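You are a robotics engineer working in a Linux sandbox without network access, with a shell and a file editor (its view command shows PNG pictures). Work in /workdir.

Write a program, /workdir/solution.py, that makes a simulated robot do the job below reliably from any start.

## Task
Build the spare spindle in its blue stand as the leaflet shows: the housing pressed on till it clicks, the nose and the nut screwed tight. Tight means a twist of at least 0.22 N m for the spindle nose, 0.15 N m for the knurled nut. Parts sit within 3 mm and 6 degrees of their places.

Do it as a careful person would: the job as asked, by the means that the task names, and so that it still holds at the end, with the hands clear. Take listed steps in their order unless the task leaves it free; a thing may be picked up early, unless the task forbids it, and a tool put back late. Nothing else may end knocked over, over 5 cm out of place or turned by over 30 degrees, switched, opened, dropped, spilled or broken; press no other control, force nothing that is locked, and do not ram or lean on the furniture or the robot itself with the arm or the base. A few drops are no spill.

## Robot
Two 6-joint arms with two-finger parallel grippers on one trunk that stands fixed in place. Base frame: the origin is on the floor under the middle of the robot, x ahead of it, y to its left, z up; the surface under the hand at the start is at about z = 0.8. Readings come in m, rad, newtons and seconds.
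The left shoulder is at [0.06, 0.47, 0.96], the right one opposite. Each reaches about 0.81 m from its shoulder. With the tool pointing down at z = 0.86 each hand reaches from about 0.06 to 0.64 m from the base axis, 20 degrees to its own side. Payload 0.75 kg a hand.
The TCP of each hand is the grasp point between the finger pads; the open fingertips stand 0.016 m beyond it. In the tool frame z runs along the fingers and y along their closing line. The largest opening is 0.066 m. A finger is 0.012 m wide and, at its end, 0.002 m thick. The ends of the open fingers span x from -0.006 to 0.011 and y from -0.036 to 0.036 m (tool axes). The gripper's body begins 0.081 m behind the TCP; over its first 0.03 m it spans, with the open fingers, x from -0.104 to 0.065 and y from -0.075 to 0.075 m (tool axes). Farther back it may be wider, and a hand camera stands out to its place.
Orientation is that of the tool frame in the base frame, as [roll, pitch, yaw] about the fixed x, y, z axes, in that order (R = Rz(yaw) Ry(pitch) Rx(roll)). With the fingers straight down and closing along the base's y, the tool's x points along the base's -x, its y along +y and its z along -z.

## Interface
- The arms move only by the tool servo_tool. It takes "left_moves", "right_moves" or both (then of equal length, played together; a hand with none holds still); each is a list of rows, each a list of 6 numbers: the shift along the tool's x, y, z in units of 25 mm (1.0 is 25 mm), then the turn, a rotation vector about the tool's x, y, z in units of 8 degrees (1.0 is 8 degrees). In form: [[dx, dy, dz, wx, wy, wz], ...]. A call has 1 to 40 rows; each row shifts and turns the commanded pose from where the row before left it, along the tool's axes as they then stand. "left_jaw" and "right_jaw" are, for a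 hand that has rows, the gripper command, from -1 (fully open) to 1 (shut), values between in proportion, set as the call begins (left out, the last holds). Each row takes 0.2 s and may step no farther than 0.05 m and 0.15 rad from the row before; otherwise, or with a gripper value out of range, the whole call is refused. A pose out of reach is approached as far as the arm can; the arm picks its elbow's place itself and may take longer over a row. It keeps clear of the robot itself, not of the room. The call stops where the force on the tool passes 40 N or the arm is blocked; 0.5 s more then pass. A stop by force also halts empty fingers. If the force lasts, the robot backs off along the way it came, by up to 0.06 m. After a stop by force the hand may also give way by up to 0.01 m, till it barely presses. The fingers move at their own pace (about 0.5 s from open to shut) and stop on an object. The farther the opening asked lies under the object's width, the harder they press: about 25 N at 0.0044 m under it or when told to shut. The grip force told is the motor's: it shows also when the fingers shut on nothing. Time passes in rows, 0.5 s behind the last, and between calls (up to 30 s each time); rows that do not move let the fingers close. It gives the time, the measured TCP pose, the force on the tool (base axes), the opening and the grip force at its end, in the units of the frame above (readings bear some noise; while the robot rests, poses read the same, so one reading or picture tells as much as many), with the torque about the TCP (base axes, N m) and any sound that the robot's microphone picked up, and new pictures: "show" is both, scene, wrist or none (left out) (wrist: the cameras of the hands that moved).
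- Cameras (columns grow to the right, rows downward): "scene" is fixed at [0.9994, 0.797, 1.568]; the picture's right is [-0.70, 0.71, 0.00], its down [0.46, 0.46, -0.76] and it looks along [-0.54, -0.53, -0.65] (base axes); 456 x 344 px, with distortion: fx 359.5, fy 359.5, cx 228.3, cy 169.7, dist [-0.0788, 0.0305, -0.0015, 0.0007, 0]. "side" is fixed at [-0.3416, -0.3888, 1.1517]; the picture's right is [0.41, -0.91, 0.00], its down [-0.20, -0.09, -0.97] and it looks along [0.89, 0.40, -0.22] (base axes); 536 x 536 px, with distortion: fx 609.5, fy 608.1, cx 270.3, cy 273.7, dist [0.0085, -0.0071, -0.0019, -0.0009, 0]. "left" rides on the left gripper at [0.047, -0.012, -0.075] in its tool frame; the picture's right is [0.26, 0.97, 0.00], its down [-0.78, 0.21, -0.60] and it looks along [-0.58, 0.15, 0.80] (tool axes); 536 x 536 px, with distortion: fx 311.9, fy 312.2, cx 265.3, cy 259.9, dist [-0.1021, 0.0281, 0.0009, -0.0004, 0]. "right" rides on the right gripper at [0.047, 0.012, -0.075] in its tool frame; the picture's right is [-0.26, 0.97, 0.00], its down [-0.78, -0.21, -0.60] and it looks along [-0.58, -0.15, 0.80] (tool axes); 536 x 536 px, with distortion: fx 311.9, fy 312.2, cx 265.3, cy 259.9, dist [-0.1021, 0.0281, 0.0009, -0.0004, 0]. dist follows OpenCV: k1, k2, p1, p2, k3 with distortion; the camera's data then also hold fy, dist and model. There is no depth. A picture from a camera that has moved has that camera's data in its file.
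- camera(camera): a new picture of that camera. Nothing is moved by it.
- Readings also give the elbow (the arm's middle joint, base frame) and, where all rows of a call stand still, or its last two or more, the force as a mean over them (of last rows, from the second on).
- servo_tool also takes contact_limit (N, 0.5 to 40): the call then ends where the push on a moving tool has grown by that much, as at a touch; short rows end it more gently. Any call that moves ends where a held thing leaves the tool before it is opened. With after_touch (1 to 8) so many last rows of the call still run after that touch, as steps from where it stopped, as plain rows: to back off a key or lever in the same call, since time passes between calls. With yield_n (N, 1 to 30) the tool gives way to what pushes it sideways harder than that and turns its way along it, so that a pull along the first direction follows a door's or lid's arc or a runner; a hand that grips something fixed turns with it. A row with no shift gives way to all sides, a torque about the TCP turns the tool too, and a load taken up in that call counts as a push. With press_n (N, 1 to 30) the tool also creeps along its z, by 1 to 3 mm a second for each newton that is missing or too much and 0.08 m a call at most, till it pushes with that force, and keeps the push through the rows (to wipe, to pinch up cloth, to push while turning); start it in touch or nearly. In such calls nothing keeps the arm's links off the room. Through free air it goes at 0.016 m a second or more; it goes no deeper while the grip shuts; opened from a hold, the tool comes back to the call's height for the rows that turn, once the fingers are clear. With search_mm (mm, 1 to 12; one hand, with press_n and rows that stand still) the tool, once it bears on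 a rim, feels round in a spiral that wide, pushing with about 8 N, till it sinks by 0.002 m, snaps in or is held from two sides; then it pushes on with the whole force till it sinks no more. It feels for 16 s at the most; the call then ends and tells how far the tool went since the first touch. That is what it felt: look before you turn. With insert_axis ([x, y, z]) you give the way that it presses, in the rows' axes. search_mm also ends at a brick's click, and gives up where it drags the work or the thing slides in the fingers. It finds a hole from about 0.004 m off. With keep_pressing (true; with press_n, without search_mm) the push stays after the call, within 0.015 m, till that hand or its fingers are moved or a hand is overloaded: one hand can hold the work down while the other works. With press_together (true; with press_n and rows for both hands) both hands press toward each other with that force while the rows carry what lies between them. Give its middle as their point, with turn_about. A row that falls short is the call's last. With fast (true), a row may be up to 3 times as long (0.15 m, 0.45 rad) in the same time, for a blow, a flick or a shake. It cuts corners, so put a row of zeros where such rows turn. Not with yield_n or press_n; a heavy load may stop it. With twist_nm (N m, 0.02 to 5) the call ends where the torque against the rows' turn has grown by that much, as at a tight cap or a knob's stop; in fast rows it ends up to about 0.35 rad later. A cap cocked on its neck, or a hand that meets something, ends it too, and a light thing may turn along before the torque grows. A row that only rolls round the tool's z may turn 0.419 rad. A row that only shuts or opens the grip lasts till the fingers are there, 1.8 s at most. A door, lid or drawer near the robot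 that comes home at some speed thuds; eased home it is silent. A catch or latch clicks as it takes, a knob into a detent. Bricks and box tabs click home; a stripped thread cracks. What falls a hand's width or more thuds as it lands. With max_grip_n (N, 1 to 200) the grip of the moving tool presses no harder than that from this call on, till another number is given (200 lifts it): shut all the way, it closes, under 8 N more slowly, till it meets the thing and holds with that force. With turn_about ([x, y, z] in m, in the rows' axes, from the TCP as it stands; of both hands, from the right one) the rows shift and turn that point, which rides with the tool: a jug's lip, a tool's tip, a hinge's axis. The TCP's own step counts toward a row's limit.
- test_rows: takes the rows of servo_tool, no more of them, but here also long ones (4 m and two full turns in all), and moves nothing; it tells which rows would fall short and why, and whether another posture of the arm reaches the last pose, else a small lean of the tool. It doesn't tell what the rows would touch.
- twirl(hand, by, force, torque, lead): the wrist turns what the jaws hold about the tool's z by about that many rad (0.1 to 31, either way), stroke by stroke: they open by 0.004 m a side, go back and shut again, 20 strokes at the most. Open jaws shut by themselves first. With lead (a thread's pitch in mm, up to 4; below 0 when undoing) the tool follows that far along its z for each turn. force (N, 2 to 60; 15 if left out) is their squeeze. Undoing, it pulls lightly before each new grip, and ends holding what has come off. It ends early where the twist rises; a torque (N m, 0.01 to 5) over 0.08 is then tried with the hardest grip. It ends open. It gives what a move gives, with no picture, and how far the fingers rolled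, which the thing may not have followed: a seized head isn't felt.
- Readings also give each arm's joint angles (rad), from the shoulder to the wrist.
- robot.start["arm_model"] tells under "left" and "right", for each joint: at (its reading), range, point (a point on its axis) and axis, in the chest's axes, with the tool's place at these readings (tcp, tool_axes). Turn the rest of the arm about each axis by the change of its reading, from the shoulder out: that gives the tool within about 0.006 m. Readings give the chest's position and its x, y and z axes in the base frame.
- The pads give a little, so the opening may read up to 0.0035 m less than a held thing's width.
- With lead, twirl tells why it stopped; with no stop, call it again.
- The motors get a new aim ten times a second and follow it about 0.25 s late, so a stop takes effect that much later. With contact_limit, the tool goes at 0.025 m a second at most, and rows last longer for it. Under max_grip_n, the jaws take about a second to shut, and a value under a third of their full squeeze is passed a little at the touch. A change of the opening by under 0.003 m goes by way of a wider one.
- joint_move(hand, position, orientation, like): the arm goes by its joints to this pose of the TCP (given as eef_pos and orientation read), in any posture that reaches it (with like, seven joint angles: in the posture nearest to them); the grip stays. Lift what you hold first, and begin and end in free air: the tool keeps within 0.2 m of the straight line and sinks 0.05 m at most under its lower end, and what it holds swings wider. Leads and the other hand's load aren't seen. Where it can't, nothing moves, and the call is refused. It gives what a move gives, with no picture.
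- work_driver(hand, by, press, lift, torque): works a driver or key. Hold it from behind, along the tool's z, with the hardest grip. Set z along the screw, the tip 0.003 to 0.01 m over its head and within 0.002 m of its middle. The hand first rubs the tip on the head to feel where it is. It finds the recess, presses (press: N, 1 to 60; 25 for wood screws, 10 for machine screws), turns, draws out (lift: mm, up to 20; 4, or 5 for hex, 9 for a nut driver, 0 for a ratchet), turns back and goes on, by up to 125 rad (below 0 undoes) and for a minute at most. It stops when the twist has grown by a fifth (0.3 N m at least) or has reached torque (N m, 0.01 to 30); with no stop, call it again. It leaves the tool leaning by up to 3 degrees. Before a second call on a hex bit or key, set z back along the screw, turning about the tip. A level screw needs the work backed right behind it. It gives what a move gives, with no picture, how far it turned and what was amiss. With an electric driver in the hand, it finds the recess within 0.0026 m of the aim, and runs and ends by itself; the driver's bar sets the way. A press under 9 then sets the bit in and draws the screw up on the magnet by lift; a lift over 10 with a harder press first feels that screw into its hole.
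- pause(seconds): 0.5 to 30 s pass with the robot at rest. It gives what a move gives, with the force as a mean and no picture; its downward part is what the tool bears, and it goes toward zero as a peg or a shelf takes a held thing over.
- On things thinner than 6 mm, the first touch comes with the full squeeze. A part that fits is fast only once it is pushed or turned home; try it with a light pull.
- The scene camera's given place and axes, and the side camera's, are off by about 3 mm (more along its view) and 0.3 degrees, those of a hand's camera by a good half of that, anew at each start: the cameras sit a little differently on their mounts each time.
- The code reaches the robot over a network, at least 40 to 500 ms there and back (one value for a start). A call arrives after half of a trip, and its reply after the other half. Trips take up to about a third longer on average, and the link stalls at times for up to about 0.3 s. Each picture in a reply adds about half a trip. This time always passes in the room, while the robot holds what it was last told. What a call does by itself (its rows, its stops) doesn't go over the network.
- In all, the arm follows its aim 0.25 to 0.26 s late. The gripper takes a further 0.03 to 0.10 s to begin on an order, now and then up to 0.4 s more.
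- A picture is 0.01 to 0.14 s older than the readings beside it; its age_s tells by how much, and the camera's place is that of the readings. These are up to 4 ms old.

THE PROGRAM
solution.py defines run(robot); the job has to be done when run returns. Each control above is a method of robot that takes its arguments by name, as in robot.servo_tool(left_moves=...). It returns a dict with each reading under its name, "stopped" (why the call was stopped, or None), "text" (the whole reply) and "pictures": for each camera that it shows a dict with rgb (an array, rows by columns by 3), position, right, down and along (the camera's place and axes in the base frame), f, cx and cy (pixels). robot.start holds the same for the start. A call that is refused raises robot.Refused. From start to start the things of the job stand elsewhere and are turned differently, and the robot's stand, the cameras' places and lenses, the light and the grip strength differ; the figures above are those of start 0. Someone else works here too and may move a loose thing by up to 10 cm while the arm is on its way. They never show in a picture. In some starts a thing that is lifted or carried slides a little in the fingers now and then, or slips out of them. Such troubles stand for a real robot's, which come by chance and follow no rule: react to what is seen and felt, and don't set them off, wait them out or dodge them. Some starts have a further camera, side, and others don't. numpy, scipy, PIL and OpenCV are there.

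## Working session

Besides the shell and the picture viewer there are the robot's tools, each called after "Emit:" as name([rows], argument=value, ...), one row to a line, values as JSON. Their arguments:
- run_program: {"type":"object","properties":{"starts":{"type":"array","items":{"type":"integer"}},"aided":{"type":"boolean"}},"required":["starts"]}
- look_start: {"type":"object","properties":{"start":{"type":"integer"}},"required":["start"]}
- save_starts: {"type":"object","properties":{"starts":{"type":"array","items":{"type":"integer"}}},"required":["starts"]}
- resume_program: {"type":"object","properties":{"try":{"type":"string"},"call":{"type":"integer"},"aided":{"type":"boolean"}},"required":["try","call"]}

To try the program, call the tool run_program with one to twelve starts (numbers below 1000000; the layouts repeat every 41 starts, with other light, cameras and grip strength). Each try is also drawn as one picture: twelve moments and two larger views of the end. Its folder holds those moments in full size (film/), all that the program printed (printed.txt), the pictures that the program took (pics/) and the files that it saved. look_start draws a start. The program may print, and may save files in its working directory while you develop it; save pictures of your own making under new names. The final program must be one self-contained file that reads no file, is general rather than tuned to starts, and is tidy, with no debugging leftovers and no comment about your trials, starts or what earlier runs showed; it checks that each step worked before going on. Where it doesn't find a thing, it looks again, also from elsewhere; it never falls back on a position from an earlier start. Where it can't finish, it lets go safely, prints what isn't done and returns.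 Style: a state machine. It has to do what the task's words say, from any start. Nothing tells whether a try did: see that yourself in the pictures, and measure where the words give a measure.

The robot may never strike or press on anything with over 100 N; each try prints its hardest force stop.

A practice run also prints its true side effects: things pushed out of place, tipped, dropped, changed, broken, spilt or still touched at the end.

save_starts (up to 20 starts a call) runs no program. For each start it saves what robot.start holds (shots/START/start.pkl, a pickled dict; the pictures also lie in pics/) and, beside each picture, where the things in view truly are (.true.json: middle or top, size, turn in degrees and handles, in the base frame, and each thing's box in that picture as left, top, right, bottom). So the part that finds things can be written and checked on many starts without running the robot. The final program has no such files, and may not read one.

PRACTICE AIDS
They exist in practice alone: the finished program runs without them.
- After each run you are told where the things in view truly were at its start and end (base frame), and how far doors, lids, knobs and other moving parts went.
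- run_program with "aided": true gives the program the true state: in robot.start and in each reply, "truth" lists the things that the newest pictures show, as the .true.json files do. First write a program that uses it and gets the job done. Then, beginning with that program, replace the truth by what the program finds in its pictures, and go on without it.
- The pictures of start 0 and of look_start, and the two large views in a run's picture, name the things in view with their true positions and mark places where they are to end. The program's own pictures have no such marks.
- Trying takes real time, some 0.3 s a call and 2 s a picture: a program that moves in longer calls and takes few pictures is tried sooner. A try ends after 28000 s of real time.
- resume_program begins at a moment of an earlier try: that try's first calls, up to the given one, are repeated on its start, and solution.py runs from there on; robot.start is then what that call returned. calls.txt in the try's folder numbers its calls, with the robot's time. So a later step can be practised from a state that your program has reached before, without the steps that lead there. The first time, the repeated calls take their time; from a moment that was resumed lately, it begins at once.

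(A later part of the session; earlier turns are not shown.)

```bash
cd /workdir; cat src/70_skills.py src/80_threads.py
```

```text
# ---------------------------------------------------------------- taking and placing

class Grip:
    """A way to take a part: the arm, its heading and lean about the part's axis, and the play between the fingers."""

    def __init__(self, part, arm, heading, lean, play):
        self.part, self.arm, self.lean = part, arm, lean
        self.opening = min(FULL_OPENING, part.width + play)
        self.on_part = backed_off(leaning(UP * part.grip, heading, lean), -2.5 * MM * (abs(part.axis[2]) < 0.5))

    def tool(self, height=0.0):
        """The tool's pose at a height on its way down, which runs in the plane of the fingers."""
        tool = self.part.pose @ self.on_part
        if height:
            way, across = self.arm.slant(self.arm.joints_for(tool), 0), tool[:3, 1]
            tool = shifted(tool, -height * (way - across * (way @ across)))
        return tool

    def gap(self, cell, cloud):
        """How far the hand keeps from the cloud on its way down, up to 3 mm; nought if the arm cannot go that way."""
        gap = 3 * MM
        for height in (0, 0.02, 0.06):
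            q = self.arm.joints_for(self.tool(height))
            gap = min(gap, cell.clearance(self.arm, q, cloud, self.opening)) if self.arm.strain(q) < np.inf else 0
            if gap <= 0:
                break
        return gap


def best_placing(cell, arm, part, in_hand, poses):
    """The cheapest turn about the part's axis at which the arm can hold it in each of the poses: (cost, turn)."""
    cloud, options = cell.cloud(arm, [part], cell.other(arm).parked), []
    for turn in np.arange(36) * 10 * DEG:
        tools = [pose @ frame(about_z(turn)) @ inverse(in_hand) for pose in poses]
        options.append((max(arm.strain(arm.backward(inverse(arm.base) @ tool)) for tool in tools), turn, tools))
    for cost, turn, tools in sorted(options, key=lambda option: option[0])[:12]:
        joints = [arm.joints_for(tool) for tool in tools] if cost < np.inf else [None]
        if all(arm.strain(q) < np.inf and cell.clearance(arm, q, cloud, part.width + 4 * MM, False) > 0 for q in joints):
            return cost, turn
    return np.inf, None


def awkwardness(up):
    """The cost of the hand's lean, from the upward direction in its frame. Best is a fair lean with the camera low."""
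    return ((np.arctan2(abs(up[0]), -up[2]) / DEG - 38) / 28) ** 2 + 1.5 * (up[0] > 0.2) + 3 * up[1] ** 2


def onto_spindle(cell, arm, part, in_hand, detour):
    """The cost of bringing a part that is held so onto the spindle, and its turn there.

    There is no turn if it is cheaper to set the part down first, with that cost for the detour.
    """
    cost, turn = best_placing(cell, arm, part, in_hand, [frame(None, UP * z) for z in (part.landing + 2 * MM, part.entry + 0.03)])
    cost += awkwardness(in_hand[:3, 2])
    by_mat = detour + onto_mat(cell, arm, part, in_hand)[0] if cost > detour else np.inf
    return (by_mat, None) if by_mat < cost else (cost, turn)


def onto_mat(cell, arm, part, in_hand):
    """The cost of setting a part that is held so on a free spot of the mat, and its pose there.

    It should stand upright, unless it is slender; else it should lie with its top toward the arm.
    """
    spots = np.mgrid[-0.09:0.1:0.015, -0.25:0.26:0.015, 0:1].reshape(3, -1).T
    room = cdist(spots[:, :2], cell.cloud(arm, [part], cell.other(arm).parked)[:, :2]).min(1) - part.shape.reach
    spots = spots[np.argsort(np.linalg.norm(spots - (-0.05, 0.13 * arm.sign, 0), axis=1) - 10 * np.minimum(room, 0.04))]
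    for cost, veer in enumerate((None, 0, 45, -45, 90, -90, 135, -135, 180)):
        for spot in spots[:12:4] if cost or not part.holders else ():
            pose = frame(None, spot)
            if cost:
                turn = about_z(arm.heading(spot) + veer * DEG) @ about_y(-np.pi / 2)
                pose = frame(turn, spot + UP * part.shape.radius - turn @ part.shape.middle)
            strain, turn = best_placing(cell, arm, part, in_hand, [pose, shifted(pose, UP * 0.06)])
            if turn is not None:
                return 0.5 * (cost + strain), pose @ frame(about_z(turn))
    return np.inf, None


def plan_grip(cell, part, detour):
    """The cheapest grip with which one arm can take the part and bring it on; None if there is none."""
    options, onward, faces = [], {}, [part.pose]
    if part.name in TWO_FACED and part.axis[2] < 0.5:
        faces.append(part.pose @ frame(about_y(np.pi), 2 * part.shape.middle))
    leans = np.concatenate([np.arange(20, 160, 7.5), -np.arange(20, 160, 7.5)]) * DEG
    for face, heading, lean in itertools.product(faces, np.arange(0, 360, 10) * DEG, leans):
        tool = face @ leaning(UP * part.grip, heading, lean)
        for arm in cell.arms if tool[2, 2] < -0.3 else ():
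            strain = max(arm.strain(arm.backward(inverse(arm.base) @ shifted(tool, UP * z))) for z in (0, 0.06))
            options.append((strain + awkwardness(tool[2, :3]), arm, face, heading, lean))
    clouds = {arm: cell.cloud(arm, [part], cell.other(arm).parked) + (0, 0, 0, MM) for arm in cell.arms}
    least, best, best_face = np.inf, None, part.pose
    for cost, arm, part.pose, heading, lean in sorted(options, key=lambda option: option[0]):
        for play, risk in ((14 * MM, 0), (9 * MM, 1), (5 * MM, 3)):
            if cost + risk + onward.get((arm, lean), 0) < least:
                grip = Grip(part, arm, heading, lean, play)
                gap = grip.gap(cell, clouds[arm])
                if gap > 0:
                    if (arm, lean) not in onward:
                        onward[arm, lean] = onto_spindle(cell, arm, part, inverse(grip.on_part), detour)[0]
                    total = cost + risk + onward[arm, lean] + 2 * (1 - gap / (3 * MM))
                    if total < least:
                        least, best, best_face = total, grip, part.pose
    part.pose = best_face
    note("plan", part.name, round(least, 2), *([best.arm.side, round(best.lean / DEG), round(best.opening * 1e3)] if best else []))
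    return best


def hemmed_in(cell, part):
    """Tells if there will be no grip on the part any more, once those before it stand on the spindle."""
    if np.hypot(*part.middle[:2]) > 0.14:
        return False
    poses = {earlier: earlier.pose for earlier in itertools.takewhile(lambda other: other is not part, cell.parts.values())}
    for earlier in poses:
        earlier.pose = frame(None, UP * earlier.seat)
    grip = plan_grip(cell, part, 4)
    for earlier, pose in poses.items():
        earlier.pose = pose
    return grip is None or grip.opening < min(FULL_OPENING, part.width + 9 * MM)


def take(cell, grip):
    """Comes down on the part and shuts the fingers. Tells if the part was still there, and is held."""
    arm, part = grip.arm, grip.part

    def step(height, turn=(0, 0, 0)):
        cell.nudge(arm, PINCH, apply(grip.tool(height), PINCH), turn)
        note("step", height * 1e3, (apply(arm.tool, PINCH) - apply(grip.tool(height), PINCH)) * 1e3, arm.force)

    arm.jaw = grip.opening
    over = min(apply(part.pose, part.shape.cloud)[:, 2].max() - apply(grip.tool(), PINCH)[2], 25 * MM)
    cell.come_down(arm, grip.tool(over + 28 * MM))
    if not examine(cell, [arm], part, resting_doubt(part.pose, 2 * MM, 3 * DEG)):
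        return False
    step(over + 12 * MM, twist_between(arm.tool, grip.tool())[3:])
    step(min(over + 3 * MM, 12 * MM))
    if not examine(cell, [arm], part, resting_doubt(part.pose, MM, 2 * DEG)):
        return False
    step(3 * MM)
    step(0.3 * MM)
    cell.set_jaw(arm, 0, max_grip_n=200)
    note("gripped", arm)
    if not -3.2 * MM < arm.opening - part.width < 2 * MM:
        return False
    arm.held, arm.in_hand, part.turned = part, inverse(arm.tool) @ part.pose, 0
    return True


def rise(cell, arm, by):
    cell.slide(arm, shifted(arm.tool, UP * by), pace=0.3)


def let_go(cell, arm, opening):
    """Opens the fingers without pressing, and draws them back and up."""
    cell.relax(arm)
    arm.held = None
    cell.set_jaw(arm, min(opening, FULL_OPENING))
    cell.slide(arm, shifted(arm.tool, -unit(arm.tool[:3, 2] * (1, 1, 0)) * 50 * MM + UP * 45 * MM), pace=0.4)


def draw_back(cell, arm, opening, by):
    """Opens the fingers without pressing, and draws them straight back."""
    cell.relax(arm)
    cell.set_jaw(arm, min(opening, FULL_OPENING), max_grip_n=200)
    cell.slide(arm, backed_off(arm.tool, by), pace=0.4)


def guide_of(cell, part):
    return cell.parts.get(GUIDES.get(part.name, "rotor"))


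def centre_line(cell, part, z):
    """The point at that height of the line along which a part goes in."""
    guide = guide_of(cell, part)
    if guide is None:
        return UP * z
    if guide.name == "rotor":
        return guide.place + guide.axis * (z - guide.place[2]) / guide.axis[2]
    return np.append(guide.middle[:2], z)


def on_spindle(part):
    return np.hypot(*part.place[:2]) < 15 * MM and part.place[2] < part.entry + 12 * MM


def astray(cell, part, way, by, tilt):
    """Tells if the part tilts, or is off the way that leads to the mouth of its seat."""
    miss = part.place - centre_line(cell, part, part.entry)
    return np.linalg.norm(miss + way * miss[2]) > by or angle_between(part.axis, UP) > tilt


def glide_in(cell, arm, eyes, way):
    """Brings the held part's foot down onto the mouth of its seat. Tells if the pictures showed it there."""
    part = arm.held

    def goal(height):
        return centre_line(cell, part, part.entry) - way * height * MM

    def step(height):
        cell.nudge(arm, arm.in_hand[:3, 3], goal(height), cross(part.axis, UP) * (height > 5))
        note("glide", height, (part.place - goal(height)) * 1e3, part.axis[:2] / DEG)

    step(14)
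    for _ in range(3):
        step(7.5)
        seen = examine(cell, eyes, part, spread(0.8 * MM, 1.2 * DEG), guide_of(cell, part))
        if seen and not astray(cell, part, way, 3 * MM, 2.5 * DEG):
            break
    else:
        return False
    for height in (3.5, 1.5, 0.3):
        step(height)
    return True


def lower(cell, arm, lightly):
    """Lowers the held part along its line in short steps, if lightly only to just over its seat. Tells if it bears."""
    part, free_force, stalled = arm.held, arm.force[2], 0
    line, floor = functools.partial(centre_line, cell, part), part.landing + 2 * MM * lightly
    for _ in range(45):
        z, before = part.place[2], arm.q
        if lightly and z < floor + 1.2 * MM:
            return False
        step = 2 * MM if z > part.entry - 4 * MM or stalled else np.clip((z - floor) / 1.5, 2 * MM, 12 * MM)
        gain = 0.5 * (z > floor + 2 * MM and not stalled)
        cell.nudge(arm, arm.in_hand[:3, 3], part.place + (line(z - step) - part.place) * (gain, gain, 1),
                   gain * cross(part.axis, UP), free=False)
        stalled = 0 if z - part.place[2] > 0.5 * step else stalled + 1
        note("lower", (part.place - line(part.place[2]))[:2] * 1e3, round(part.place[2] * 1e3, 1), part.axis[:2] / DEG, arm.force, cell.latched)
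        if not stalled:
            arm.learn_band(before)
        elif stalled > 6 or arm.force[2] - free_force > 2.5 and stalled >= 3 - (z < floor + 3 * MM) - lightly:
            break
    cell.relax(arm)
    return True


def draw_off(cell, arm):
    part = arm.held
    for _ in range(20):
        if part.place[2] < part.entry + 20 * MM:
            cell.nudge(arm, arm.in_hand[:3, 3], centre_line(cell, part, part.place[2] + 12 * MM), free=False)


def feel_in(cell, arm, press):
    """Lets the robot feel round for the way in, where a part has come to bear on a rim."""
    reply = cell.servo({arm: [[0.0] * 6] * 3}, press_n=press, search_mm=3, insert_axis=[float(v) for v in -arm.tool[2, :3]])
    note("feel", arm.held.place * 1e3, reply["stopped"])
    cell.relax(arm)


def press_till_click(cell, arm):
    """Presses the housing, which that hand grips, till its catch has taken. Tells if it has."""
    for force in (3, 5, 7, 10, 14, 18):
        if not cell.latched:
            cell.press(arm, force)
            note("press", arm, force, cell.latched)
            if cell.latched or force > 5:
                cell.relax(arm)
    return cell.latched


def find_on_spindle(cell, eyes, part, height):
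    """Fits a part on the spindle, at the height where it belongs or else higher up. Tells if it was seen."""
    for z in dict.fromkeys([height, part.seat, *np.arange(part.landing, part.entry + 4 * MM, 7 * MM)]) if eyes else ():
        part.pose = frame(None, centre_line(cell, part, z))
        if examine(cell, eyes, part, spread([MM, MM, 1.5 * MM], 1.5 * DEG)):
            return True
    part.pose = None
    return False


def put_down(cell, arm):
    """Sets the held part down on the mat."""
    part = arm.held
    pose = onto_mat(cell, arm, part, arm.in_hand)[1]
    if pose is None:
        raise Trouble(f"the {part.name} cannot be set down")
    cell.come_down(arm, shifted(pose, UP * 20 * MM) @ inverse(arm.in_hand))
    examine(cell, [arm], part, spread(1.5 * MM, 3 * DEG))
    for height in (10 * MM, 4 * MM, MM, -MM):
        cell.nudge(arm, arm.in_hand[:3, 3], pose[:3, 3] + UP * height, cross(part.axis, pose[:3, 2]) * (height > MM), height > 0)
    cell.relax(arm)
    arm.held = None
    cell.set_jaw(arm, min(part.width + 12 * MM, FULL_OPENING))
    rise(cell, arm, 60 * MM)
# ---------------------------------------------------------------- holding and screwing

STROKE_STEP = 7.5 * DEG


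class Hold:
    """A hand that comes from the side and holds a part of the spindle."""

    def __init__(self, cell, arm, body, away, lean):
        self.cell, self.arm, self.body = cell, arm, body
        height, depth = HOLDS[body.name]
        point = np.append(body.place[:2], height)
        self.width = 2 * body.shape.radius_at(height - body.seat)
        self.opening = min(self.width + 34 * MM, FULL_OPENING)
        self.tool = backed_off(leaning(point, arm.heading(point) - arm.sign * away, lean), -depth)
        self.joints = [arm.joints_for(backed_off(self.tool, back)) for back in (0, 30 * MM)]
        self.strain = max(arm.strain(q) for q in self.joints)
        self.cost = 0.5 * self.strain - 2 * away - 6 * lean + 9 * max(lean - np.pi / 2, 0)

    @classmethod
    def options(cls, cell, arm, body):
        """The clear ways for an arm to hold the body, the best first."""
        cloud = cell.cloud(arm, [body], cell.other(arm).parked)
        holds = [cls(cell, arm, body, away * DEG, lean * DEG) for away in range(-30, 61, 15) for lean in range(70, 101, 10)]
        return sorted((hold for hold in holds if hold.strain < 6
                       and min(cell.clearance(arm, q, cloud, hold.opening) for q in hold.joints) > 2 * MM),
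                      key=lambda hold: hold.cost)

    def take(self):
        """The shaft is taken with the fingers resting on the dust ring, clear of the nut."""
        cell, arm, tips = self.cell, self.arm, apply(self.tool, PINCH)
        cell.park(cell.other(arm))
        arm.jaw = self.opening
        cell.travel(arm, self.joints[1])
        look_at_spindle(cell, arm)
        cell.slide(arm, backed_off(self.tool, 10 * MM), pace=0.4)
        look_at_spindle(cell, arm)
        for back in (4 * MM, 0):
            cell.nudge(arm, PINCH, tips - back * self.tool[:3, 2])
            note("hold", arm)
        if self.body.name == "rotor":
            cell.set_jaw(arm, self.width + 4 * MM, 2)
            for down in (3.5 * MM, 6 * MM):
                cell.nudge(arm, PINCH, tips - UP * down, free=False)
                note("hold", arm)
        arm.jaw = 0
        cell.relax(arm, max_grip_n=200)
        cell.set_jaw(arm, 0, 1)
        note("hold", arm)
        if abs(arm.opening - self.width) > 3 * MM:
            raise Trouble(f"the {arm.side} hand did not get hold of the {self.body.name}")

    def leave(self):
        draw_back(self.cell, self.arm, self.opening, 35 * MM)


class Screwing:
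    """One hand holds the spindle, which would turn along. The other swings round it, leaning, stroke by stroke."""

    def __init__(self, cell, part):
        self.cell, self.part, self.thread = cell, part, THREADS[part.name]
        self.opening = min(part.width + 16 * MM, FULL_OPENING)
        self.point = np.append(part.place[:2], part.seat + part.grip + 2 * MM)
        plans = []
        for arm in sorted(cell.arms, key=lambda arm: np.linalg.norm(apply(arm.base, arm.shoulder)[:2])):
            if not plans or max(plan[0] for plan in plans) < 50:
                plans += self.plans(arm)
        if not plans:
            raise Trouble(f"the hands have no room to turn the {part.name}")
        _, self.arm, self.hold, self.lean, self.first, self.last = max(plans, key=lambda plan: plan[0])
        self.heading = (self.first + self.last) / 2
        note("screwing", self.arm.side, self.lean / DEG, self.first / DEG, self.last / DEG, self.hold.tool[:3, 2])

    def plans(self, arm):
        """Ways to hold and to turn, each with its merit: long strokes at a small lean."""
        cell = self.cell
        for hold in Hold.options(cell, cell.other(arm), cell.parts[self.thread.body])[:4]:
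            cloud = cell.cloud(arm, [self.part], hold.joints[0])
            for lean in (17, 24, 31, 38, 46):
                first, last = self.span(arm, lean * DEG, cloud)
                if first - last > 25 * DEG:
                    yield min((first - last) / DEG, 135) - 1.5 * (lean - 17), arm, hold, lean * DEG, first, last

    def span(self, arm, lean, cloud):
        """The first and last heading of the longest stroke that the arm can make at that lean."""
        middle, ends = arm.heading(self.point), []

        def possible(heading):
            q = arm.joints_for(leaning(self.point, heading, lean))
            return arm.strain(q) < 3.5 and self.cell.clearance(arm, q, cloud, self.opening) > 4 * MM

        if not possible(middle):
            return middle, middle
        for sense in (1, -1):
            count = 0
            while count < 12 and possible(middle + sense * (count + 1) * STROKE_STEP):
                count += 1
            ends.append(middle + sense * count * STROKE_STEP)
        return ends

    def reach(self):
        cell, arm = self.cell, self.arm
        tool, arm.jaw = leaning(self.point, self.heading, self.lean), self.opening
        cell.travel(arm, arm.joints_for(backed_off(tool, 45 * MM)))
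        look_at_spindle(cell, arm)
        cell.slide(arm, backed_off(tool, 12 * MM), pace=0.4)
        look_at_spindle(cell, arm)
        cell.slide(arm, tool, pace=0.3)
        note("there", arm)

    def swing(self, to, rows, **options):
        """Swings the hand to a heading. Tells if it ended early, at the twist that was asked."""
        arm, path = self.arm, [self.arm.q]
        for heading in np.linspace(self.heading, to, rows + 1)[1:]:
            path.append(arm.joints_for(leaning(self.point, heading, self.lean), path[-1]))
        stopped = self.cell.follow({arm: path[1:]}, **options)["stopped"]
        self.heading = to + wrapped(np.arctan2(arm.tool[1, 2], arm.tool[0, 2]) - to)
        if stopped and "torque" not in stopped:
            raise Trouble(f"the {arm.side} arm was stopped: {stopped}")
        return bool(stopped)

    def regrip(self):
        cell, arm = self.cell, self.arm
        arm.jaw = self.opening
        cell.relax(arm)
        self.swing(self.first, 1 + int(abs(self.first - self.heading) / (2.5 * STROKE_STEP)), pace=2.5)
        cell.set_jaw(arm, 0, 2, max_grip_n=self.thread.squeeze)
        note("regrip", arm, self.cell.latched)
        if abs(arm.opening - self.part.width) > 4 * MM or abs(self.hold.arm.opening - self.hold.width) > 3.5 * MM:
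            raise Trouble(f"a hand lost its grip while the {self.part.name} was turned")

    def stroke(self, rows, twist):
        """Takes a new grip and turns through one stroke. Tells if the twist was reached."""
        self.regrip()
        reached = self.swing(self.last, rows, pace=1, free=False, push=(0, 0, -2, 0, 0, 0), twist_nm=float(twist))
        self.part.turned += self.first - self.heading
        note("turn", self.arm, round(self.heading / DEG), round(twist, 3), reached, self.hold.arm.opening, (apply(self.hold.arm.tool, PINCH) * 1e3).round(1), self.cell.latched)
        return reached

    def turn(self):
        """Runs the thread down and tightens it. Returns the twist that was reached.

        Where the fingers slip before the first twist is reached, slow strokes follow, each of which asks for less.
        """
        thread = self.thread
        while self.part.turned < thread.length:
            if self.stroke(round((self.first - self.last) / STROKE_STEP), thread.aim):
                return thread.aim
        return next((twist for twist in np.arange(thread.aim, 0.6 * thread.asked, -0.018) if self.stroke(36, twist)), 0)

    def leave(self):
        draw_back(self.cell, self.arm, self.opening, 45 * MM)
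```

```bash
cd /workdir; cat src/68_looking.py src/90_job.py
```

```text
# ---------------------------------------------------------------- looking

# Where the left arm looks to survey the bench (the right one mirrors it): focus, slope, distance, turn of the heading.
SURVEY = [((-20, 90), 60, 300, 30), ((-120, 50), 50, 260, 35), ((-125, 230), 50, 260, 30),
          ((-40, 300), 60, 270, 30), ((40, 230), 60, 270, -10), ((60, 40), 68, 270, 0)]
SEEN = 0.44    # share of a thing's edges that a picture has to show


def vantage(cell, arm, focus, slope, distance, aside=20 * DEG, turn=0, reserved=()):
    """Joints from which the arm's camera looks down that slope at the focus; None if there are none.

    `aside` is the line of sight's angle from the fingers: up to 24 degrees it passes ahead of them, beyond that between.
    `reserved` are further clouds to keep clear of.
    """
    sight = unit(np.array([-np.sin(aside), 0.1 * arm.sign, np.cos(aside)]))
    heading, cloud, options = arm.heading(focus) + turn * arm.sign, np.vstack([cell.cloud(arm), *reserved]), []
    for veer, tilt, back in itertools.product(np.arange(-3, 4), (0, 1, -1, 2, 3), (0, 1, 2, 3)):
        axes = about_z(heading + veer * 15 * DEG) @ about_y(np.pi / 2 + slope - tilt * 8 * DEG + aside)
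        tool = frame(axes, focus - axes @ (sight * (distance + back * 0.03) + arm.mount[:3, 3]))
        cost = 0.3 * veer ** 2 + 0.4 * tilt ** 2 + 0.7 * back ** 2 + arm.strain(arm.backward(inverse(arm.base) @ tool))
        options.append((cost, tool))
    for cost, tool in sorted(options, key=lambda option: option[0])[:120]:
        q = arm.joints_for(tool)
        if cost + arm.strain(q) < np.inf and cell.clearance(arm, q, cloud) > 15 * MM:
            return q
    return None


def go_to_vantage(cell, arm, *where, **how):
    goal = vantage(cell, arm, *where, **how)
    path = None if goal is None else cell.way_to(arm, goal)
    if path:
        cell.drive(arm, path)
    return bool(path)


def sight(cell, arm):
    """A view of the bench whose camera pose the fixtures bear out, or None. It calibrates the arm, afresh if need be."""
    picture, trials = cell.pictures(arm)[arm.side], []
    before = arm.errors, arm.doubt, arm.seen_at, arm.calibrated
    if arm.calibrated:
        view = arm.view(picture)
        cell.calibrate({arm: view})
        trials.append((view.agreement + 0.08, view, (arm.errors, arm.doubt, arm.seen_at, True)))
    for _ in range(2):
        if trials and trials[-1][0] > 0.62:
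            break
        arm.forget()
        view = arm.view(picture)
        match_board(view, cell.dice)
        support = cell.measure({arm: view}, widths=(5, 4, 3, 2, 1.3, 0.9, 0.7))
        count, share = support[view, cell.fixtures[3]]
        if count > 100 and share > 0.62:
            trials.append((view.agreement, view, (arm.errors, arm.doubt, arm.seen_at, True)))
    _, view, (arm.errors, arm.doubt, arm.seen_at, arm.calibrated) = max([(0.47, None, before)] + trials, key=lambda t: t[0])
    return view


def sweep(cell, stray):
    """Views of the whole bench. With `stray`, they are taken from somewhat other places."""
    views = []
    for arm in cell.arms:
        cell.park(cell.other(arm))
        for (x, y), slope, distance, turn in SURVEY:
            dx, dy, steeper, veer = stray * cell.dice.uniform(-1, 1, 4)
            focus = np.array([x + 40 * dx, y * arm.sign + 50 * dy, 0]) * MM
            if go_to_vantage(cell, arm, focus, (slope + 10 * steeper) * DEG, distance * MM, 14 * DEG, (turn + 30 * veer) * DEG):
                views.append(sight(cell, arm))
    return [view for view in views if view]


def look_around(cell, place, distance):
    """Views of a place on the bench from two sides, by the nearer arm."""
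    arm, views = min(cell.arms, key=lambda arm: np.linalg.norm(apply(arm.base, arm.shoulder) - place)), []
    cell.park(cell.other(arm))
    for slope, turn in ((58, 0), (50, 45)):
        if go_to_vantage(cell, arm, place, slope * DEG, distance, 16 * DEG, turn * DEG):
            views.append(sight(cell, arm))
    return [view for view in views if view]


def look_at_spindle(cell, arm):
    views = cell.views(arm)
    cell.calibrate(views, cell.spindle()[3:])
    if views[arm].agreement < AGREED:
        raise Trouble(f"the {arm.side} camera does not show the spindle where it should be")


def examine(cell, arms, part, doubt, guide=None):
    """Fits a part anew in the arms' pictures, and with it the seated part that guides it. Tells if it was seen."""
    views = cell.views(*arms)
    things, hand = [part] + [guide] * bool(guide), next((arm for arm in arms if arm.held is part), None)
    kept = [(item, dict(vars(item))) for item in things + list(arms) + list(views.values())]
    wide = np.sqrt(doubt[0, 0]) * 312 / np.linalg.norm(part.middle - views[arms[0]].eye)
    trials = []
    for attempt in range(3 if hand else 1):
        if attempt:
            slide = np.kron(np.eye(2), hand.tool[:3, :3])
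            slide = slide @ spread(np.array([5, 0.7, 5]) * MM, np.array([2, 12, 2]) * DEG) @ slide.T
            shift_onto_edges(views.values(), part, slide, [cell.hiders(arm) for arm in views], cell.dice)
        part.doubt = doubt
        if guide:
            guide.doubt = spread([MM, MM, 0.3 * MM], 0.4 * DEG)
        support = cell.measure(views, things, [w for w in (9, 6.5, 4.5) if w < 1.5 * wide] + [3, 2, 1.3, 0.9, 0.7])
        counts, shares = np.array([support[view, part] for view in views.values()]).T
        for thing in things:
            thing.doubt = None
        trials.append((counts @ shares / (counts.sum() + 3) - 0.04 * bool(attempt), [(item, dict(vars(item))) for item, _ in kept]))
        for item, state in kept:
            vars(item).update(state)
        if trials[-1][0] > SEEN + 0.1:
            break
    share, states = max(trials, key=lambda trial: trial[0])
    if share > SEEN:
        for item, state in states:
            vars(item).update(state)
    return share > SEEN
# ---------------------------------------------------------------- the job

State = enum.Enum("State", "WAKE LOCATE SURVEY SEARCH INSPECT PLAN GRIP LIFT ALIGN INSERT RELEASE CHECK SCREW CLICK "
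                           "SET_DOWN RECOVER FINISH GIVE_UP DONE")
# How often a state may be entered for one part.
VISITS = collections.defaultdict(lambda: 12, {State.LOCATE: 3, State.SURVEY: 6, State.SCREW: 4, State.CLICK: 4,
                                            State.SET_DOWN: 4})


class Job:
    """The state machine. Each state has a method of its name, which does the step, checks it and names the next state."""

    def __init__(self, robot):
        self.cell = Cell(robot)
        self.to_do = list(self.cell.parts.values())
        self.visits = collections.Counter()
        self.overviews, self.views, self.eyes = [], [], []
        self.chosen = self.last_seen = None
        self.tight = False

    @property
    def part(self):
        return self.to_do[0]

    @property
    def arm(self):
        return self.chosen.arm

    @property
    def only_moving(self):
        """A part that the growing spindle would hem in is listed twice: first it is only moved to a free spot."""
        return self.part in self.to_do[1:]

    @property
    def detour(self):
        """The cost of setting the part down to take it anew."""
        return 4 + 6 * self.visits[State.SET_DOWN]

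    def step(self, state):
        self.visits[state] += 1
        note("state", state.name)
        if self.visits[state] > VISITS[state]:
            return State.DONE if state is State.GIVE_UP else State.GIVE_UP
        if self.to_do and self.part.pose is not None:
            self.last_seen = self.part.middle
        try:
            return getattr(self, state.name.lower())()
        except (Trouble, self.cell.robot.Refused) as trouble:
            print(f"{state.name}: {trouble}")
            return state if state is State.GIVE_UP else State.RECOVER

    def wake(self):
        start = self.cell.robot.start
        pictures = start["pictures"]
        self.overviews = [View(pictures["scene"], camera_pose(pictures["scene"]))]
        for arm in self.cell.arms:
            arm.find_mount(pictures[arm.side], start)
            self.overviews.append(arm.view(pictures[arm.side]))
        self.cell.fold()
        return State.LOCATE

    def locate(self):
        """Finds the board roughly: with all cameras, and if that led nowhere with the fixed one or the hands' alone."""
        origin = find_board([self.overviews, self.overviews[:1], self.overviews[1:]][self.visits[State.LOCATE] - 1])
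        for arm in self.cell.arms:
            arm.base = frame(None, -origin)
            arm.forget()
        for part in self.to_do:
            part.pose = part.holders[0] if part.holders else None
        return State.SURVEY

    def survey(self):
        """Looks over the whole bench for the loose parts, and again from other places while some are missing."""
        cell, rounds = self.cell, self.visits[State.SURVEY]
        self.views += sweep(cell, stray=rounds > 1)
        if not all(arm.calibrated for arm in cell.arms):
            return State.SURVEY if self.views else State.LOCATE
        spot(cell, self.views, self.to_do)
        missing = [part for part in self.to_do if part.pose is None]
        if missing and rounds % 2:
            return State.SURVEY
        self.views, self.eyes = [], []
        if not cell.spindle() and not self.only_moving:
            self.to_do[:0] = [part for part in self.to_do[4:] if part not in missing and hemmed_in(cell, part)]
        return State.CHECK if self.part in missing and self.chosen else State.PLAN

    def search(self):
        """Looks for a part that is not where it was."""
        spot(self.cell, look_around(self.cell, self.last_seen * (1, 1, 0), 0.27), [self.part], 1.0)
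        return State.SURVEY if self.part.pose is None else State.PLAN

    def inspect(self):
        """Takes a close look at a part whose stance is not sure."""
        spot(self.cell, look_around(self.cell, self.part.middle, 0.19), [self.part], 1.0)
        self.part.sure = self.part.pose is not None
        return State.PLAN if self.part.sure else State.SEARCH

    def plan(self):
        part = self.part
        if part.pose is None:
            return State.SURVEY
        if not part.sure:
            return State.INSPECT
        self.chosen = plan_grip(self.cell, part, self.detour)
        if self.chosen is None:
            part.sure = False
            raise Trouble(f"there is no way to grip the {part.name}")
        return State.GRIP

    def grip(self):
        cell, part = self.cell, self.part
        cell.park(cell.other(self.arm))
        self.eyes, self.tight = [self.arm], False
        if not take(cell, self.chosen):
            part.pose = None
            raise Trouble(f"the {part.name} is not where it was")
        return State.INSERT if on_spindle(part) and self.visits[State.INSERT] < 3 else State.LIFT

    def lift(self):
        cell, part = self.cell, self.part
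        if on_spindle(part):
            draw_off(cell, self.arm)
        else:
            rise(cell, self.arm, 45 * MM + 20 * MM * bool(part.holders))
        examine(cell, [self.arm], part, spread(1.5 * MM, 3 * DEG))
        return State.SET_DOWN if self.only_moving else State.ALIGN

    def align(self):
        """Brings the part over its seat, under the eye of the other hand."""
        cell, arm, part = self.cell, self.arm, self.part
        turn = onto_spindle(cell, arm, part, arm.in_hand, self.detour)[1]
        if turn is None or self.visits[State.ALIGN] % 5 == 0:
            return State.SET_DOWN
        tool = frame(about_z(turn), centre_line(cell, part, part.entry)) @ inverse(arm.in_hand)
        way = arm.slant(arm.joints_for(tool), 0.35)
        cell.park(cell.other(arm))
        cell.come_down(arm, shifted(tool, -way * 26 * MM))
        other, path = cell.other(arm), [shifted(tool, UP * z) for z in np.linspace(0, part.landing - part.entry, 4)]
        reserved = [arm.cloud(arm.joints_for(pose, arm.q), part.width + 16 * MM) for pose in path]
        self.eyes = [arm] + [other] * go_to_vantage(cell, other, UP * (part.entry + 5 * MM), 25 * DEG, 0.18, reserved=reserved)
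        if not examine(cell, self.eyes, part, spread(1.5 * MM, 2 * DEG), guide_of(cell, part)):
            return State.ALIGN
        if astray(cell, part, way, 8 * MM, 5 * DEG):
            return State.ALIGN
        return State.INSERT if glide_in(cell, arm, self.eyes, way) else State.LIFT

    def insert(self):
        """Lowers the part onto its seat. Once the housing is on this is first tried lightly, as a push may free its catch."""
        cell, arm, part = self.cell, self.arm, self.part
        for press in (6, 10, 16, None):
            bears = lower(cell, arm, cell.parts["motor housing"].seated and self.visits[State.INSERT] == 1)
            seen = examine(cell, self.eyes, part, spread(1.5 * MM, 2 * DEG))
            if part.place[2] < part.landing + 3.5 * MM and (part.name != "motor housing" or press_till_click(cell, arm)):
                return State.RELEASE
            if press is None or seen and astray(cell, part, -UP, 4 * MM, 6 * DEG):
                return State.LIFT
            if bears:
                feel_in(cell, arm, press)

    def release(self):
        let_go(self.cell, self.arm, self.part.width + 16 * MM)
        return State.CHECK

    def check(self):
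        """Makes sure that the part sits where it should."""
        cell, part = self.cell, self.part
        height, afresh = part.seat if self.tight else part.landing, not self.eyes
        if afresh:
            self.eyes = [arm for arm in cell.arms if go_to_vantage(cell, arm, UP * height + part.shape.middle, 30 * DEG, 0.2)]
        part.seated, part.sure = False, find_on_spindle(cell, self.eyes, part, height)
        if not part.sure:
            self.eyes = []
            return State.SEARCH if afresh else State.CHECK
        if part.place[2] > part.landing + 2.5 * MM or astray(cell, part, -UP, 3 * MM, 5 * DEG):
            return State.PLAN
        if part.name in THREADS and part.turned < 0.75 * THREADS[part.name].length:
            self.tight &= part.place[2] < part.seat + 2.5 * MM
        part.pose, part.seated = frame(None, np.append(part.place[:2], height)), True
        if part.name in THREADS and not self.tight:
            return State.SCREW
        if cell.parts["motor housing"].seated and not cell.latched:
            return State.CLICK
        print(f"The {part.name} is in place.")
        return self.next_part()

    def next_part(self):
        self.to_do.pop(0)
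        self.visits.clear()
        self.chosen, self.tight = None, False
        return State.PLAN if self.to_do else State.FINISH

    def screw(self):
        cell, screwing = self.cell, Screwing(self.cell, self.part)
        screwing.hold.take()
        screwing.reach()
        twist = screwing.turn()
        screwing.leave()
        if screwing.hold.body.name == "motor housing":
            press_till_click(cell, screwing.hold.arm)
        screwing.hold.leave()
        print(f"The {self.part.name} took a twist of {twist:.2f} N m" + " before the fingers slipped" * bool(twist < screwing.thread.asked))
        self.tight, self.eyes = twist > 0, cell.arms
        return State.CHECK

    def click(self):
        """Presses the housing home again, after its catch was heard to let go."""
        cell = self.cell
        holds = [hold for arm in cell.arms for hold in Hold.options(cell, arm, cell.parts["motor housing"])]
        if not holds:
            raise Trouble("the hands have no room to hold the motor housing")
        hold = min(holds, key=lambda hold: hold.strain)
        hold.take()
        press_till_click(cell, hold.arm)
        hold.leave()
        self.eyes = []
        return State.CHECK

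    def set_down(self):
        """Puts the part back on the bench, to take it anew."""
        self.cell.park(self.cell.other(self.arm))
        put_down(self.cell, self.arm)
        self.part.sure = False
        return self.next_part() if self.only_moving else State.PLAN

    def recover(self):
        """Gets the hands clear after a mishap, and goes on from what is known of the part."""
        cell, self.eyes = self.cell, []
        for arm in sorted(cell.arms, key=lambda arm: -arm.tool[2, 3]):
            if not arm.held and (arm.jaw == 0 or cell.clearance(arm, arm.q, cell.cloud(arm)) < 8 * MM):
                draw_back(cell, arm, max(arm.jaw, arm.opening + 14 * MM), 45 * MM)
        if any(arm.held for arm in cell.arms):
            return State.LIFT
        if not self.to_do:
            return State.FINISH
        if not all(arm.calibrated for arm in cell.arms):
            return State.LOCATE
        if self.part.seated:
            return State.CHECK
        if self.part.pose is None and self.last_seen is not None:
            self.last_seen = cell.lost_at if cell.lost_at is not None else self.last_seen
            cell.lost_at = None
            return State.CHECK if np.hypot(*self.last_seen[:2]) < 40 * MM else State.SEARCH
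        return State.PLAN

    def finish(self):
        for arm in self.cell.arms:
            self.cell.park(arm)
        return State.DONE

    def give_up(self):
        for arm in self.cell.arms:
            if arm.held:
                put_down(self.cell, arm)
            self.cell.park(arm)
        return State.DONE


def run(robot):
    job, state = Job(robot), State.WAKE
    while state is not State.DONE:
        state = job.step(state)
    left = [name for name, part in job.cell.parts.items() if part in job.to_do]
    print("Not done: " + ", ".join(left) + "." if left else "The spindle is built.")
```

```bash
cd /workdir; cat dev/full.py; cat dev/st.sh dev/n.sh; dev/n.sh 048_start95 532 560 230
```

```text
"""runs the job with notes, pictures and checkpoints"""
import sys; sys.path.insert(0,'/workdir/dev')
from devtools import *
import glob, traceback
class Full:
    def __init__(s,robot):
        s.robot=Log(robot); s.robot.last=robot.start; s.f=open('notes.txt','w'); s.k=0; s.name=os.path.basename(os.getcwd()); s.start=int(s.name.split('start')[1].split('_')[0]); s.n0=0
        spindle.note=s.note; os.makedirs('my',exist_ok=True); os.makedirs('ck',exist_ok=True); s.t0=time.time(); s.fits=open('fits.pkl','wb'); s.job=None
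    def p(s,*a): print(f'[{s.robot.n+s.n0}]',*a,file=s.f,flush=True)
    def note(s,what,*a):
        c=s.job.cell
        if what=='measure':
            views,things,support=a; s.k+=1; fr=sys._getframe(2); names=[]
            while fr and (fr.f_code.co_name!='step' or 'state' not in fr.f_locals): names.append(fr.f_code.co_name); fr=fr.f_back
            who='<'.join(n for n in names if n not in('calibrate','examine','look') and n[0]!='<')
            part=things[0] if things else None
            if things:
                shown=list(things)
                cv2.imwrite(f'my/{s.k:03d}_{names[-1]}.jpg',np.hstack([crop(v,shown,c.hiders(arm),(things[-1] if 'screw' in names else part).middle,134,2,spacing=6) for arm,v in views.items()]))
            pickle.dump(dict(n=s.robot.n,k=s.k,who=who,things=[t.name for t in things],views={a_.side:(v.pose,v.doubt,v.agreement,np.packbits(v.mask),a_.tool,a_.opening) for a_,v in views.items()},poses={t.name:t.pose for t in c.known_parts()}),s.fits); s.fits.flush()
            sh=' '.join(f'{t.name.split()[-1]}:{n}/{w:.2f}' for (v,t),(n,w) in support.items() if n and (t in things[:2] or t.name=='stand'))
            cam=' '.join(f'{arm.side[0]}:{v.agreement:.2f},{np.linalg.norm(twist_between(v.expected,v.pose)[:3])*1e3:.1f}mm' for arm,v in views.items())
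            x=''
            if part and 'screw' not in names:
                x=f'{(part.place*1e3).round(1)} tilt {(part.axis[:2]*57.3).round(1)}'
                for arm in c.arms:
                    if arm.held is part: G=arm.in_hand; x+=f' inhand {((apply(G,UP*part.grip)-PINCH)*1e3).round(1)} lean {np.degrees(np.arctan2(-G[0,2],-G[2,2])):.0f}'
                if len(things)>1: x+=f' guide {(things[1].place*1e3).round(1)} {(things[1].axis[:2]*57.3).round(1)}'
            s.p(f'#{s.k}',who,x,sh,cam)
        elif what=='state':
            j=s.job; t=s.robot.last['time_s']
            s.p('==',a[0],j.part.name if j.to_do else '',f't={t:.0f} real={time.time()-s.t0:.0f} cpu={time.process_time():.0f}')
            r=c.robot; c.robot=None; ov,vw=j.overviews,j.views; j.overviews,j.views=[],[]; j.visits[State[a[0]]]-=1
            pickle.dump((j,a[0],s.robot.n+s.n0),open(f'ck/{s.robot.n+s.n0}_{t:.1f}_{a[0]}.pkl','wb')); c.robot=r; j.overviews,j.views=ov,vw; j.visits[State[a[0]]]+=1
        elif a and isinstance(a[0],Arm):
            arm=a[0]; s.p(what,arm.side,f'open {arm.opening*1e3:.1f}','pinch',(apply(arm.tool,PINCH)*1e3).round(1),'F',arm.force,*a[1:],*[f"{x['name'][-5:]} y{x['yaw']:.0f} z{x['foot_top_z'][0]*1e3-810:.0f}" for x in s.robot.last.get('truth') or [] if what=='turn' and x['name'] in('rotor','knurled nut','dust ring')])
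        else: s.p(what,*[x.round(1) if isinstance(x,np.ndarray) and what!='screwing' else x for x in a])
def run(robot):
    d=Full(robot)
    cfg=eval(open('/workdir/dev/cfg.txt').read()) if os.path.exists('/workdir/dev/cfg.txt') else {}
    if robot.start['time_s']>0.5:
        job,name,d.n0=pickle.load(open(cfg['resume'],'rb')); job.cell.robot=d.robot; state=State[name]; job.cell.furniture=furniture(); job.cell.__dict__.setdefault('latched',False)
        print('resumed',name,[np.abs(Arm(a.side,robot.start).q-a.q).max().round(4) for a in job.cell.arms]); job.cell.take(robot.start)
        for n,p in job.cell.parts.items(): p.__dict__.update({k:v for k,v in Part(n).__dict__.items() if k not in('pose','doubt','sure','seated')})
    else: job,state=Job(d.robot),State.WAKE
    d.job=job; spindle.print=lambda *a:(d.p('PRINT',*a),print(*a) if 'in place' not in a[0] else 0)
    try:
        if 'exp' in cfg: exec(open(cfg['exp']).read(),{**vars(spindle),'job':job,'cell':job.cell,'d':d}); state=State[cfg.get('then','DONE')]
        while state is not State.DONE:
            state=job.step(state)
            if job.to_do and (job.part.name==cfg.get('stop') or time.time()-d.t0>cfg.get('limit',6000)): break
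    except Exception: traceback.print_exc(limit=-4,file=sys.stdout); d.p(traceback.format_exc())
    print('left:',len(job.to_do),'sim',round(d.robot.last['time_s']),'real',round(time.time()-d.t0),'calls',d.robot.n)
#!/bin/bash
# states of a run, one line for each part
grep -E "==|PRINT" runs/$1/notes.txt | awk '{ if ($2=="==") { n=$4; if ($5 !~ /^t=/) n=$5; if ($6 !~ /^(t=|real|cpu)/) n=$6; if (n!=p) printf "\n%s %s:", n, $(NF-2); p=n; printf " %s%s", $3, $1 } else if ($0 !~ /in place/) printf " !!" } END {print ""}' | sed 's/\[\([0-9]*\)\]/@\1/g; s/INSERT@[0-9]* RELEASE@[0-9]* CHECK@[0-9]*/irc/g; s/PLAN@[0-9]* GRIP@[0-9]* LIFT@[0-9]* ALIGN/pgla/g'
#!/bin/bash
awk -v a=$2 -v b=$3 '{k=substr($1,2)+0; if(k>=a&&k<=b)print}' /workdir/runs/$1/notes.txt | tr -s ' ' | sed 's/pinch //; s/\[ /[/g' | cut -c1-${4:-190}
[532] #109 find_on_spindle<check [0.5 1.2 177.9] tilt [0.7 -0.4] stand:159/0.78 nut:134/0.67 nut:111/0.72 r:0.73,0.3mm l:0.72,0.1mm
[532] == SCREW knurled nut t=1126 real=1320 cpu=111
[532] screwing right 17.0 130.17066149935812 -49.82933850064189 [0.28 -0.94 0.17]
[537] #110 look_at_spindle<take<screw housing:5/0.64 l:0.58,2.7mm
[539] #111 look_at_spindle<take<screw housing:3/0.31 l:0.57,0.5mm
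[540] hold left open 48.8 [-2.7 2.2 165.1] F [-4.4 6.2 0.8]
[541] hold left open 48.8 [-0.5 -1.5 165.5] F [-3.2 4.8 2.4]
[543] hold left open 18.8 [-0.9 -0.5 166. ] F [-0.2 -1.9 3.4]
[544] hold left open 18.6 [-0.6 -1. 165.9] F [-4.3 5.7 6.5]
[546] hold left open 13.0 [0.4 -0.2 166.6] F [4.5 -5.3 0.8]
[548] #112 look_at_spindle<reach<screw stand:80/0.65 housing:119/0.58 r:0.57,1.5mm
[550] #113 look_at_spindle<reach<screw stand:80/0.52 housing:118/0.52 r:0.34,1.6mm
[551] there right open 41.6 [0.2 2.3 184.4] F [0.8 -0.2 3.1]
[554] regrip right open 23.1 [0.9 0.6 186.2] F [-5.7 -1.8 0.4] False
[554] PRINT SCREW: a hand lost its grip while the knurled nut was turned
[554] == RECOVER knurled nut t=1177 real=1389 cpu=116
[560] == CHECK knurled nut t=1190 real=1410 cpu=117
```

```bash
cd /workdir/dev; cat calls.py; python calls.py 048_start95 538 556; cd ..; dev/n.sh 048_start95 560 640 200 | grep -v "^\[[0-9]*\] #" | head -60
```

```text
from devtools import *
def show(run,a,b):
    L=load(f'/workdir/runs/{run}/log.pkl',False); T=start_truth(int(run.split('start')[1])); S=np.r_[T['spindle build stand']['centre'][:2],0.81]
    for e in L[a:b+1]:
        r,kw=e['r'],e['kw']; o=f"{e['n']} {r['time_s']:.1f} "
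        for h in('left','right'):
            if h+'_moves' in kw: o+=f"{h[0]}{len(kw[h+'_moves'])}r j{kw.get(h+'_jaw',9):.2f} "
        o+=' '.join(f'{k}={v}' for k,v in kw.items() if '_moves' not in k and '_jaw' not in k and k!='show')
        for h in('left','right'):
            p=(np.array(r[h+'_eef_pos'])-S)*1e3
            if np.hypot(*p[:2])<200: o+=f" |{h[0]} {p.round().astype(int)} w{r[h+'_gripper_width']*1e3:.1f} g{r[h+'_grip_force']:.0f} F{np.round(r[h+'_force']).astype(int)} Tz{r[h+'_torque'][2]:.2f}"
        print(o,r.get('heard',''),(r['stopped'] or '')[:70])
if __name__=='__main__': show(sys.argv[1],int(sys.argv[2]),int(sys.argv[3]))
538 1153.2 l8r j-0.47  |l [ -3  30 173] w48.8 g0 F[-4  5  2] Tz-0.04  
539 1154.1 l1r j-0.47  |l [ -3  30 173] w48.8 g0 F[-3  4  1] Tz-0.03  
540 1155.7 l2r j-0.47  |l [ -4  23 168] w48.8 g0 F[-4  6  1] Tz-0.06  
541 1156.6 l1r j-0.47  |l [ -2  19 168] w48.8 g0 F[-3  5  2] Tz-0.07  
542 1157.9 l2r j0.44  |l [ -1  19 169] w18.8 g0 F[-3  6  2] Tz-0.03  
543 1159.2 l3r j0.44  |l [ -2  20 169] w18.8 g0 F[ 0 -2  3] Tz0.03  
544 1160.0 l1r j0.44  |l [ -2  20 168] w18.6 g0 F[-4  6  6] Tz0.07  
545 1161.4 l1r j1.00 max_grip_n=200 |l [ -1  21 169] w13.0 g22 F[ 5 -4  0] Tz0.03  
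546 1162.3 l1r j1.00  |l [ -1  21 169] w13.0 g22 F[ 4 -5  1] Tz0.05  
547 1168.3 r24r j-0.25  |l [ -1  21 169] w12.9 g22 F[ 3 -3  0] Tz0.01 |r [-10  -3 243] w41.6 g0 F[-5 -3 -2] Tz-0.04  
548 1169.2 r1r j-0.25  |l [ -1  21 169] w12.9 g22 F[ 2 -2  0] Tz0.06 |r [-10  -2 243] w41.6 g0 F[-3 -3 -2] Tz-0.02  
549 1171.2 r4r j-0.25  |l [ -2  21 169] w0.2 g18 F[ 2 -1  0] Tz-0.02 |r [ -1   2 212] w41.6 g0 F[0 1 2] Tz0.02  
550 1172.0 r1r j-0.25  |l [ -2  21 169] w0.2 g17 F[-2  4  0] Tz0.01 |r [ -1   2 212] w41.6 g0 F[0 1 0] Tz0.03  stopped in row 1 (left hand): the held thing left the tool; the comman
551 1173.6 r2r j-0.25  |l [ -2  21 169] w0.2 g17 F[-1  2 -1] Tz-0.02 |r [  2   4 198] w41.6 g0 F[1 0 3] Tz-0.03  
552 1174.4 r1r j-0.25  |l [ -2  21 169] w0.2 g17 F[-1  3  0] Tz-0.06 |r [  2   4 198] w41.6 g0 F[2 2 1] Tz0.00  
553 1176.1 r5r j-0.25 fast=True |l [ -1  21 169] w0.2 g18 F[-1  2 -1] Tz-0.04 |r [  2   2 198] w41.6 g0 F[-5 -4  0] Tz-0.04  
554 1177.4 r2r j1.00 max_grip_n=200 |l [  0  22 170] w0.2 g18 F[0 2 0] Tz0.00 |r [  2   2 197] w23.1 g22 F[-6 -2  0] Tz0.01  
555 1178.3 r1r j1.00  |l [  0  22 170] w0.2 g17 F[-1  0  0] Tz-0.04 |r [  2   2 198] w23.1 g22 F[-6 -3 -6] Tz-0.04  
556 1179.7 r3r j-0.12 max_grip_n=200 |l [  0  21 170] w0.2 g17 F[ 0  2 -1] Tz-0.02 |r [  4   2 197] w37.1 g0 F[3 2 1] Tz0.02  
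[560] == CHECK knurled nut t=1190 real=1410 cpu=117
[565] == SCREW knurled nut t=1215 real=1425 cpu=119
[565] screwing right 17.0 130.06603543700916 -49.93396456299083 [0.28 -0.94 0.17]
[572] hold left open 48.1 [-2.4 2.8 164. ] F [-4.5 5.6 1.5]
[573] hold left open 48.1 [-0.2 -0.6 165.6] F [-4.5 6.5 1.1]
[575] hold left open 18.1 [-0.9 -0.2 166. ] F [0.9 -0.8 3. ]
[576] hold left open 18.1 [0.4 -1.3 164.9] F [-4.5 6.2 4.2]
[578] hold left open 13.2 [1.7 -1.1 165.4] F [-1.7 2.4 0.4]
[583] there right open 40.9 [0.8 0.6 186.1] F [1.1 0.9 2.1]
[586] regrip right open 23.2 [1.8 -0.9 187.9] F [-3.7 -2.5 1.5] False
[587] PRINT SCREW: the right arm was stopped: stopped in row 14 (left hand): the held thing left the tool; the commanded pose is now the measured one
[587] == RECOVER knurled nut t=1263 real=1502 cpu=124
[593] == CHECK knurled nut t=1274 real=1521 cpu=124
[597] == SCREW knurled nut t=1292 real=1530 cpu=125
[597] screwing right 17.0 130.02761292763427 -49.97238707236572 [0.28 -0.94 0.17]
[604] hold left open 48.1 [-0.7 2.7 164.6] F [-4.6 5. 1.1]
[605] hold left open 48.1 [-0.7 -0.4 165.3] F [-4.3 5.4 1.6]
[607] hold left open 17.8 [-0.7 -1.3 165.9] F [-3.5 4.1 2. ]
[608] hold left open 18.1 [-0.6 -0.8 165.8] F [-2.7 3.7 5.1]
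[610] hold left open 0.1 [1. 0.3 166.4] F [0.3 1.6 0.8]
[610] PRINT SCREW: the left hand did not get hold of the rotor
[610] == RECOVER knurled nut t=1321 real=1556 cpu=128
[613] == CHECK knurled nut t=1328 real=1563 cpu=128
[617] == SCREW knurled nut t=1343 real=1572 cpu=129
[617] screwing right 17.0 130.04186947669476 -49.95813052330526 [0.28 -0.94 0.17]
[624] hold left open 47.9 [-1.2 1.7 163.9] F [-3.3 6.5 0.6]
[625] hold left open 47.9 [-0.8 -0.8 165.7] F [-3.2 5.5 0.7]
[627] hold left open 18.3 [-1.3 -0.5 166.2] F [1.3 -0.7 1.7]
[628] hold left open 18.2 [-0.8 -0.9 165.9] F [-4.4 6.7 5.4]
[630] hold left open 0.0 [-1.2 -1.1 166.9] F [0.9 -1.3 0.7]
[630] PRINT SCREW: the left hand did not get hold of the rotor
[630] == RECOVER knurled nut t=1373 real=1599 cpu=132
[633] == CHECK knurled nut t=1380 real=1609 cpu=132
[637] == SCREW knurled nut t=1396 real=1618 cpu=133
[637] == GIVE_UP knurled nut t=1396 real=1618 cpu=133
```

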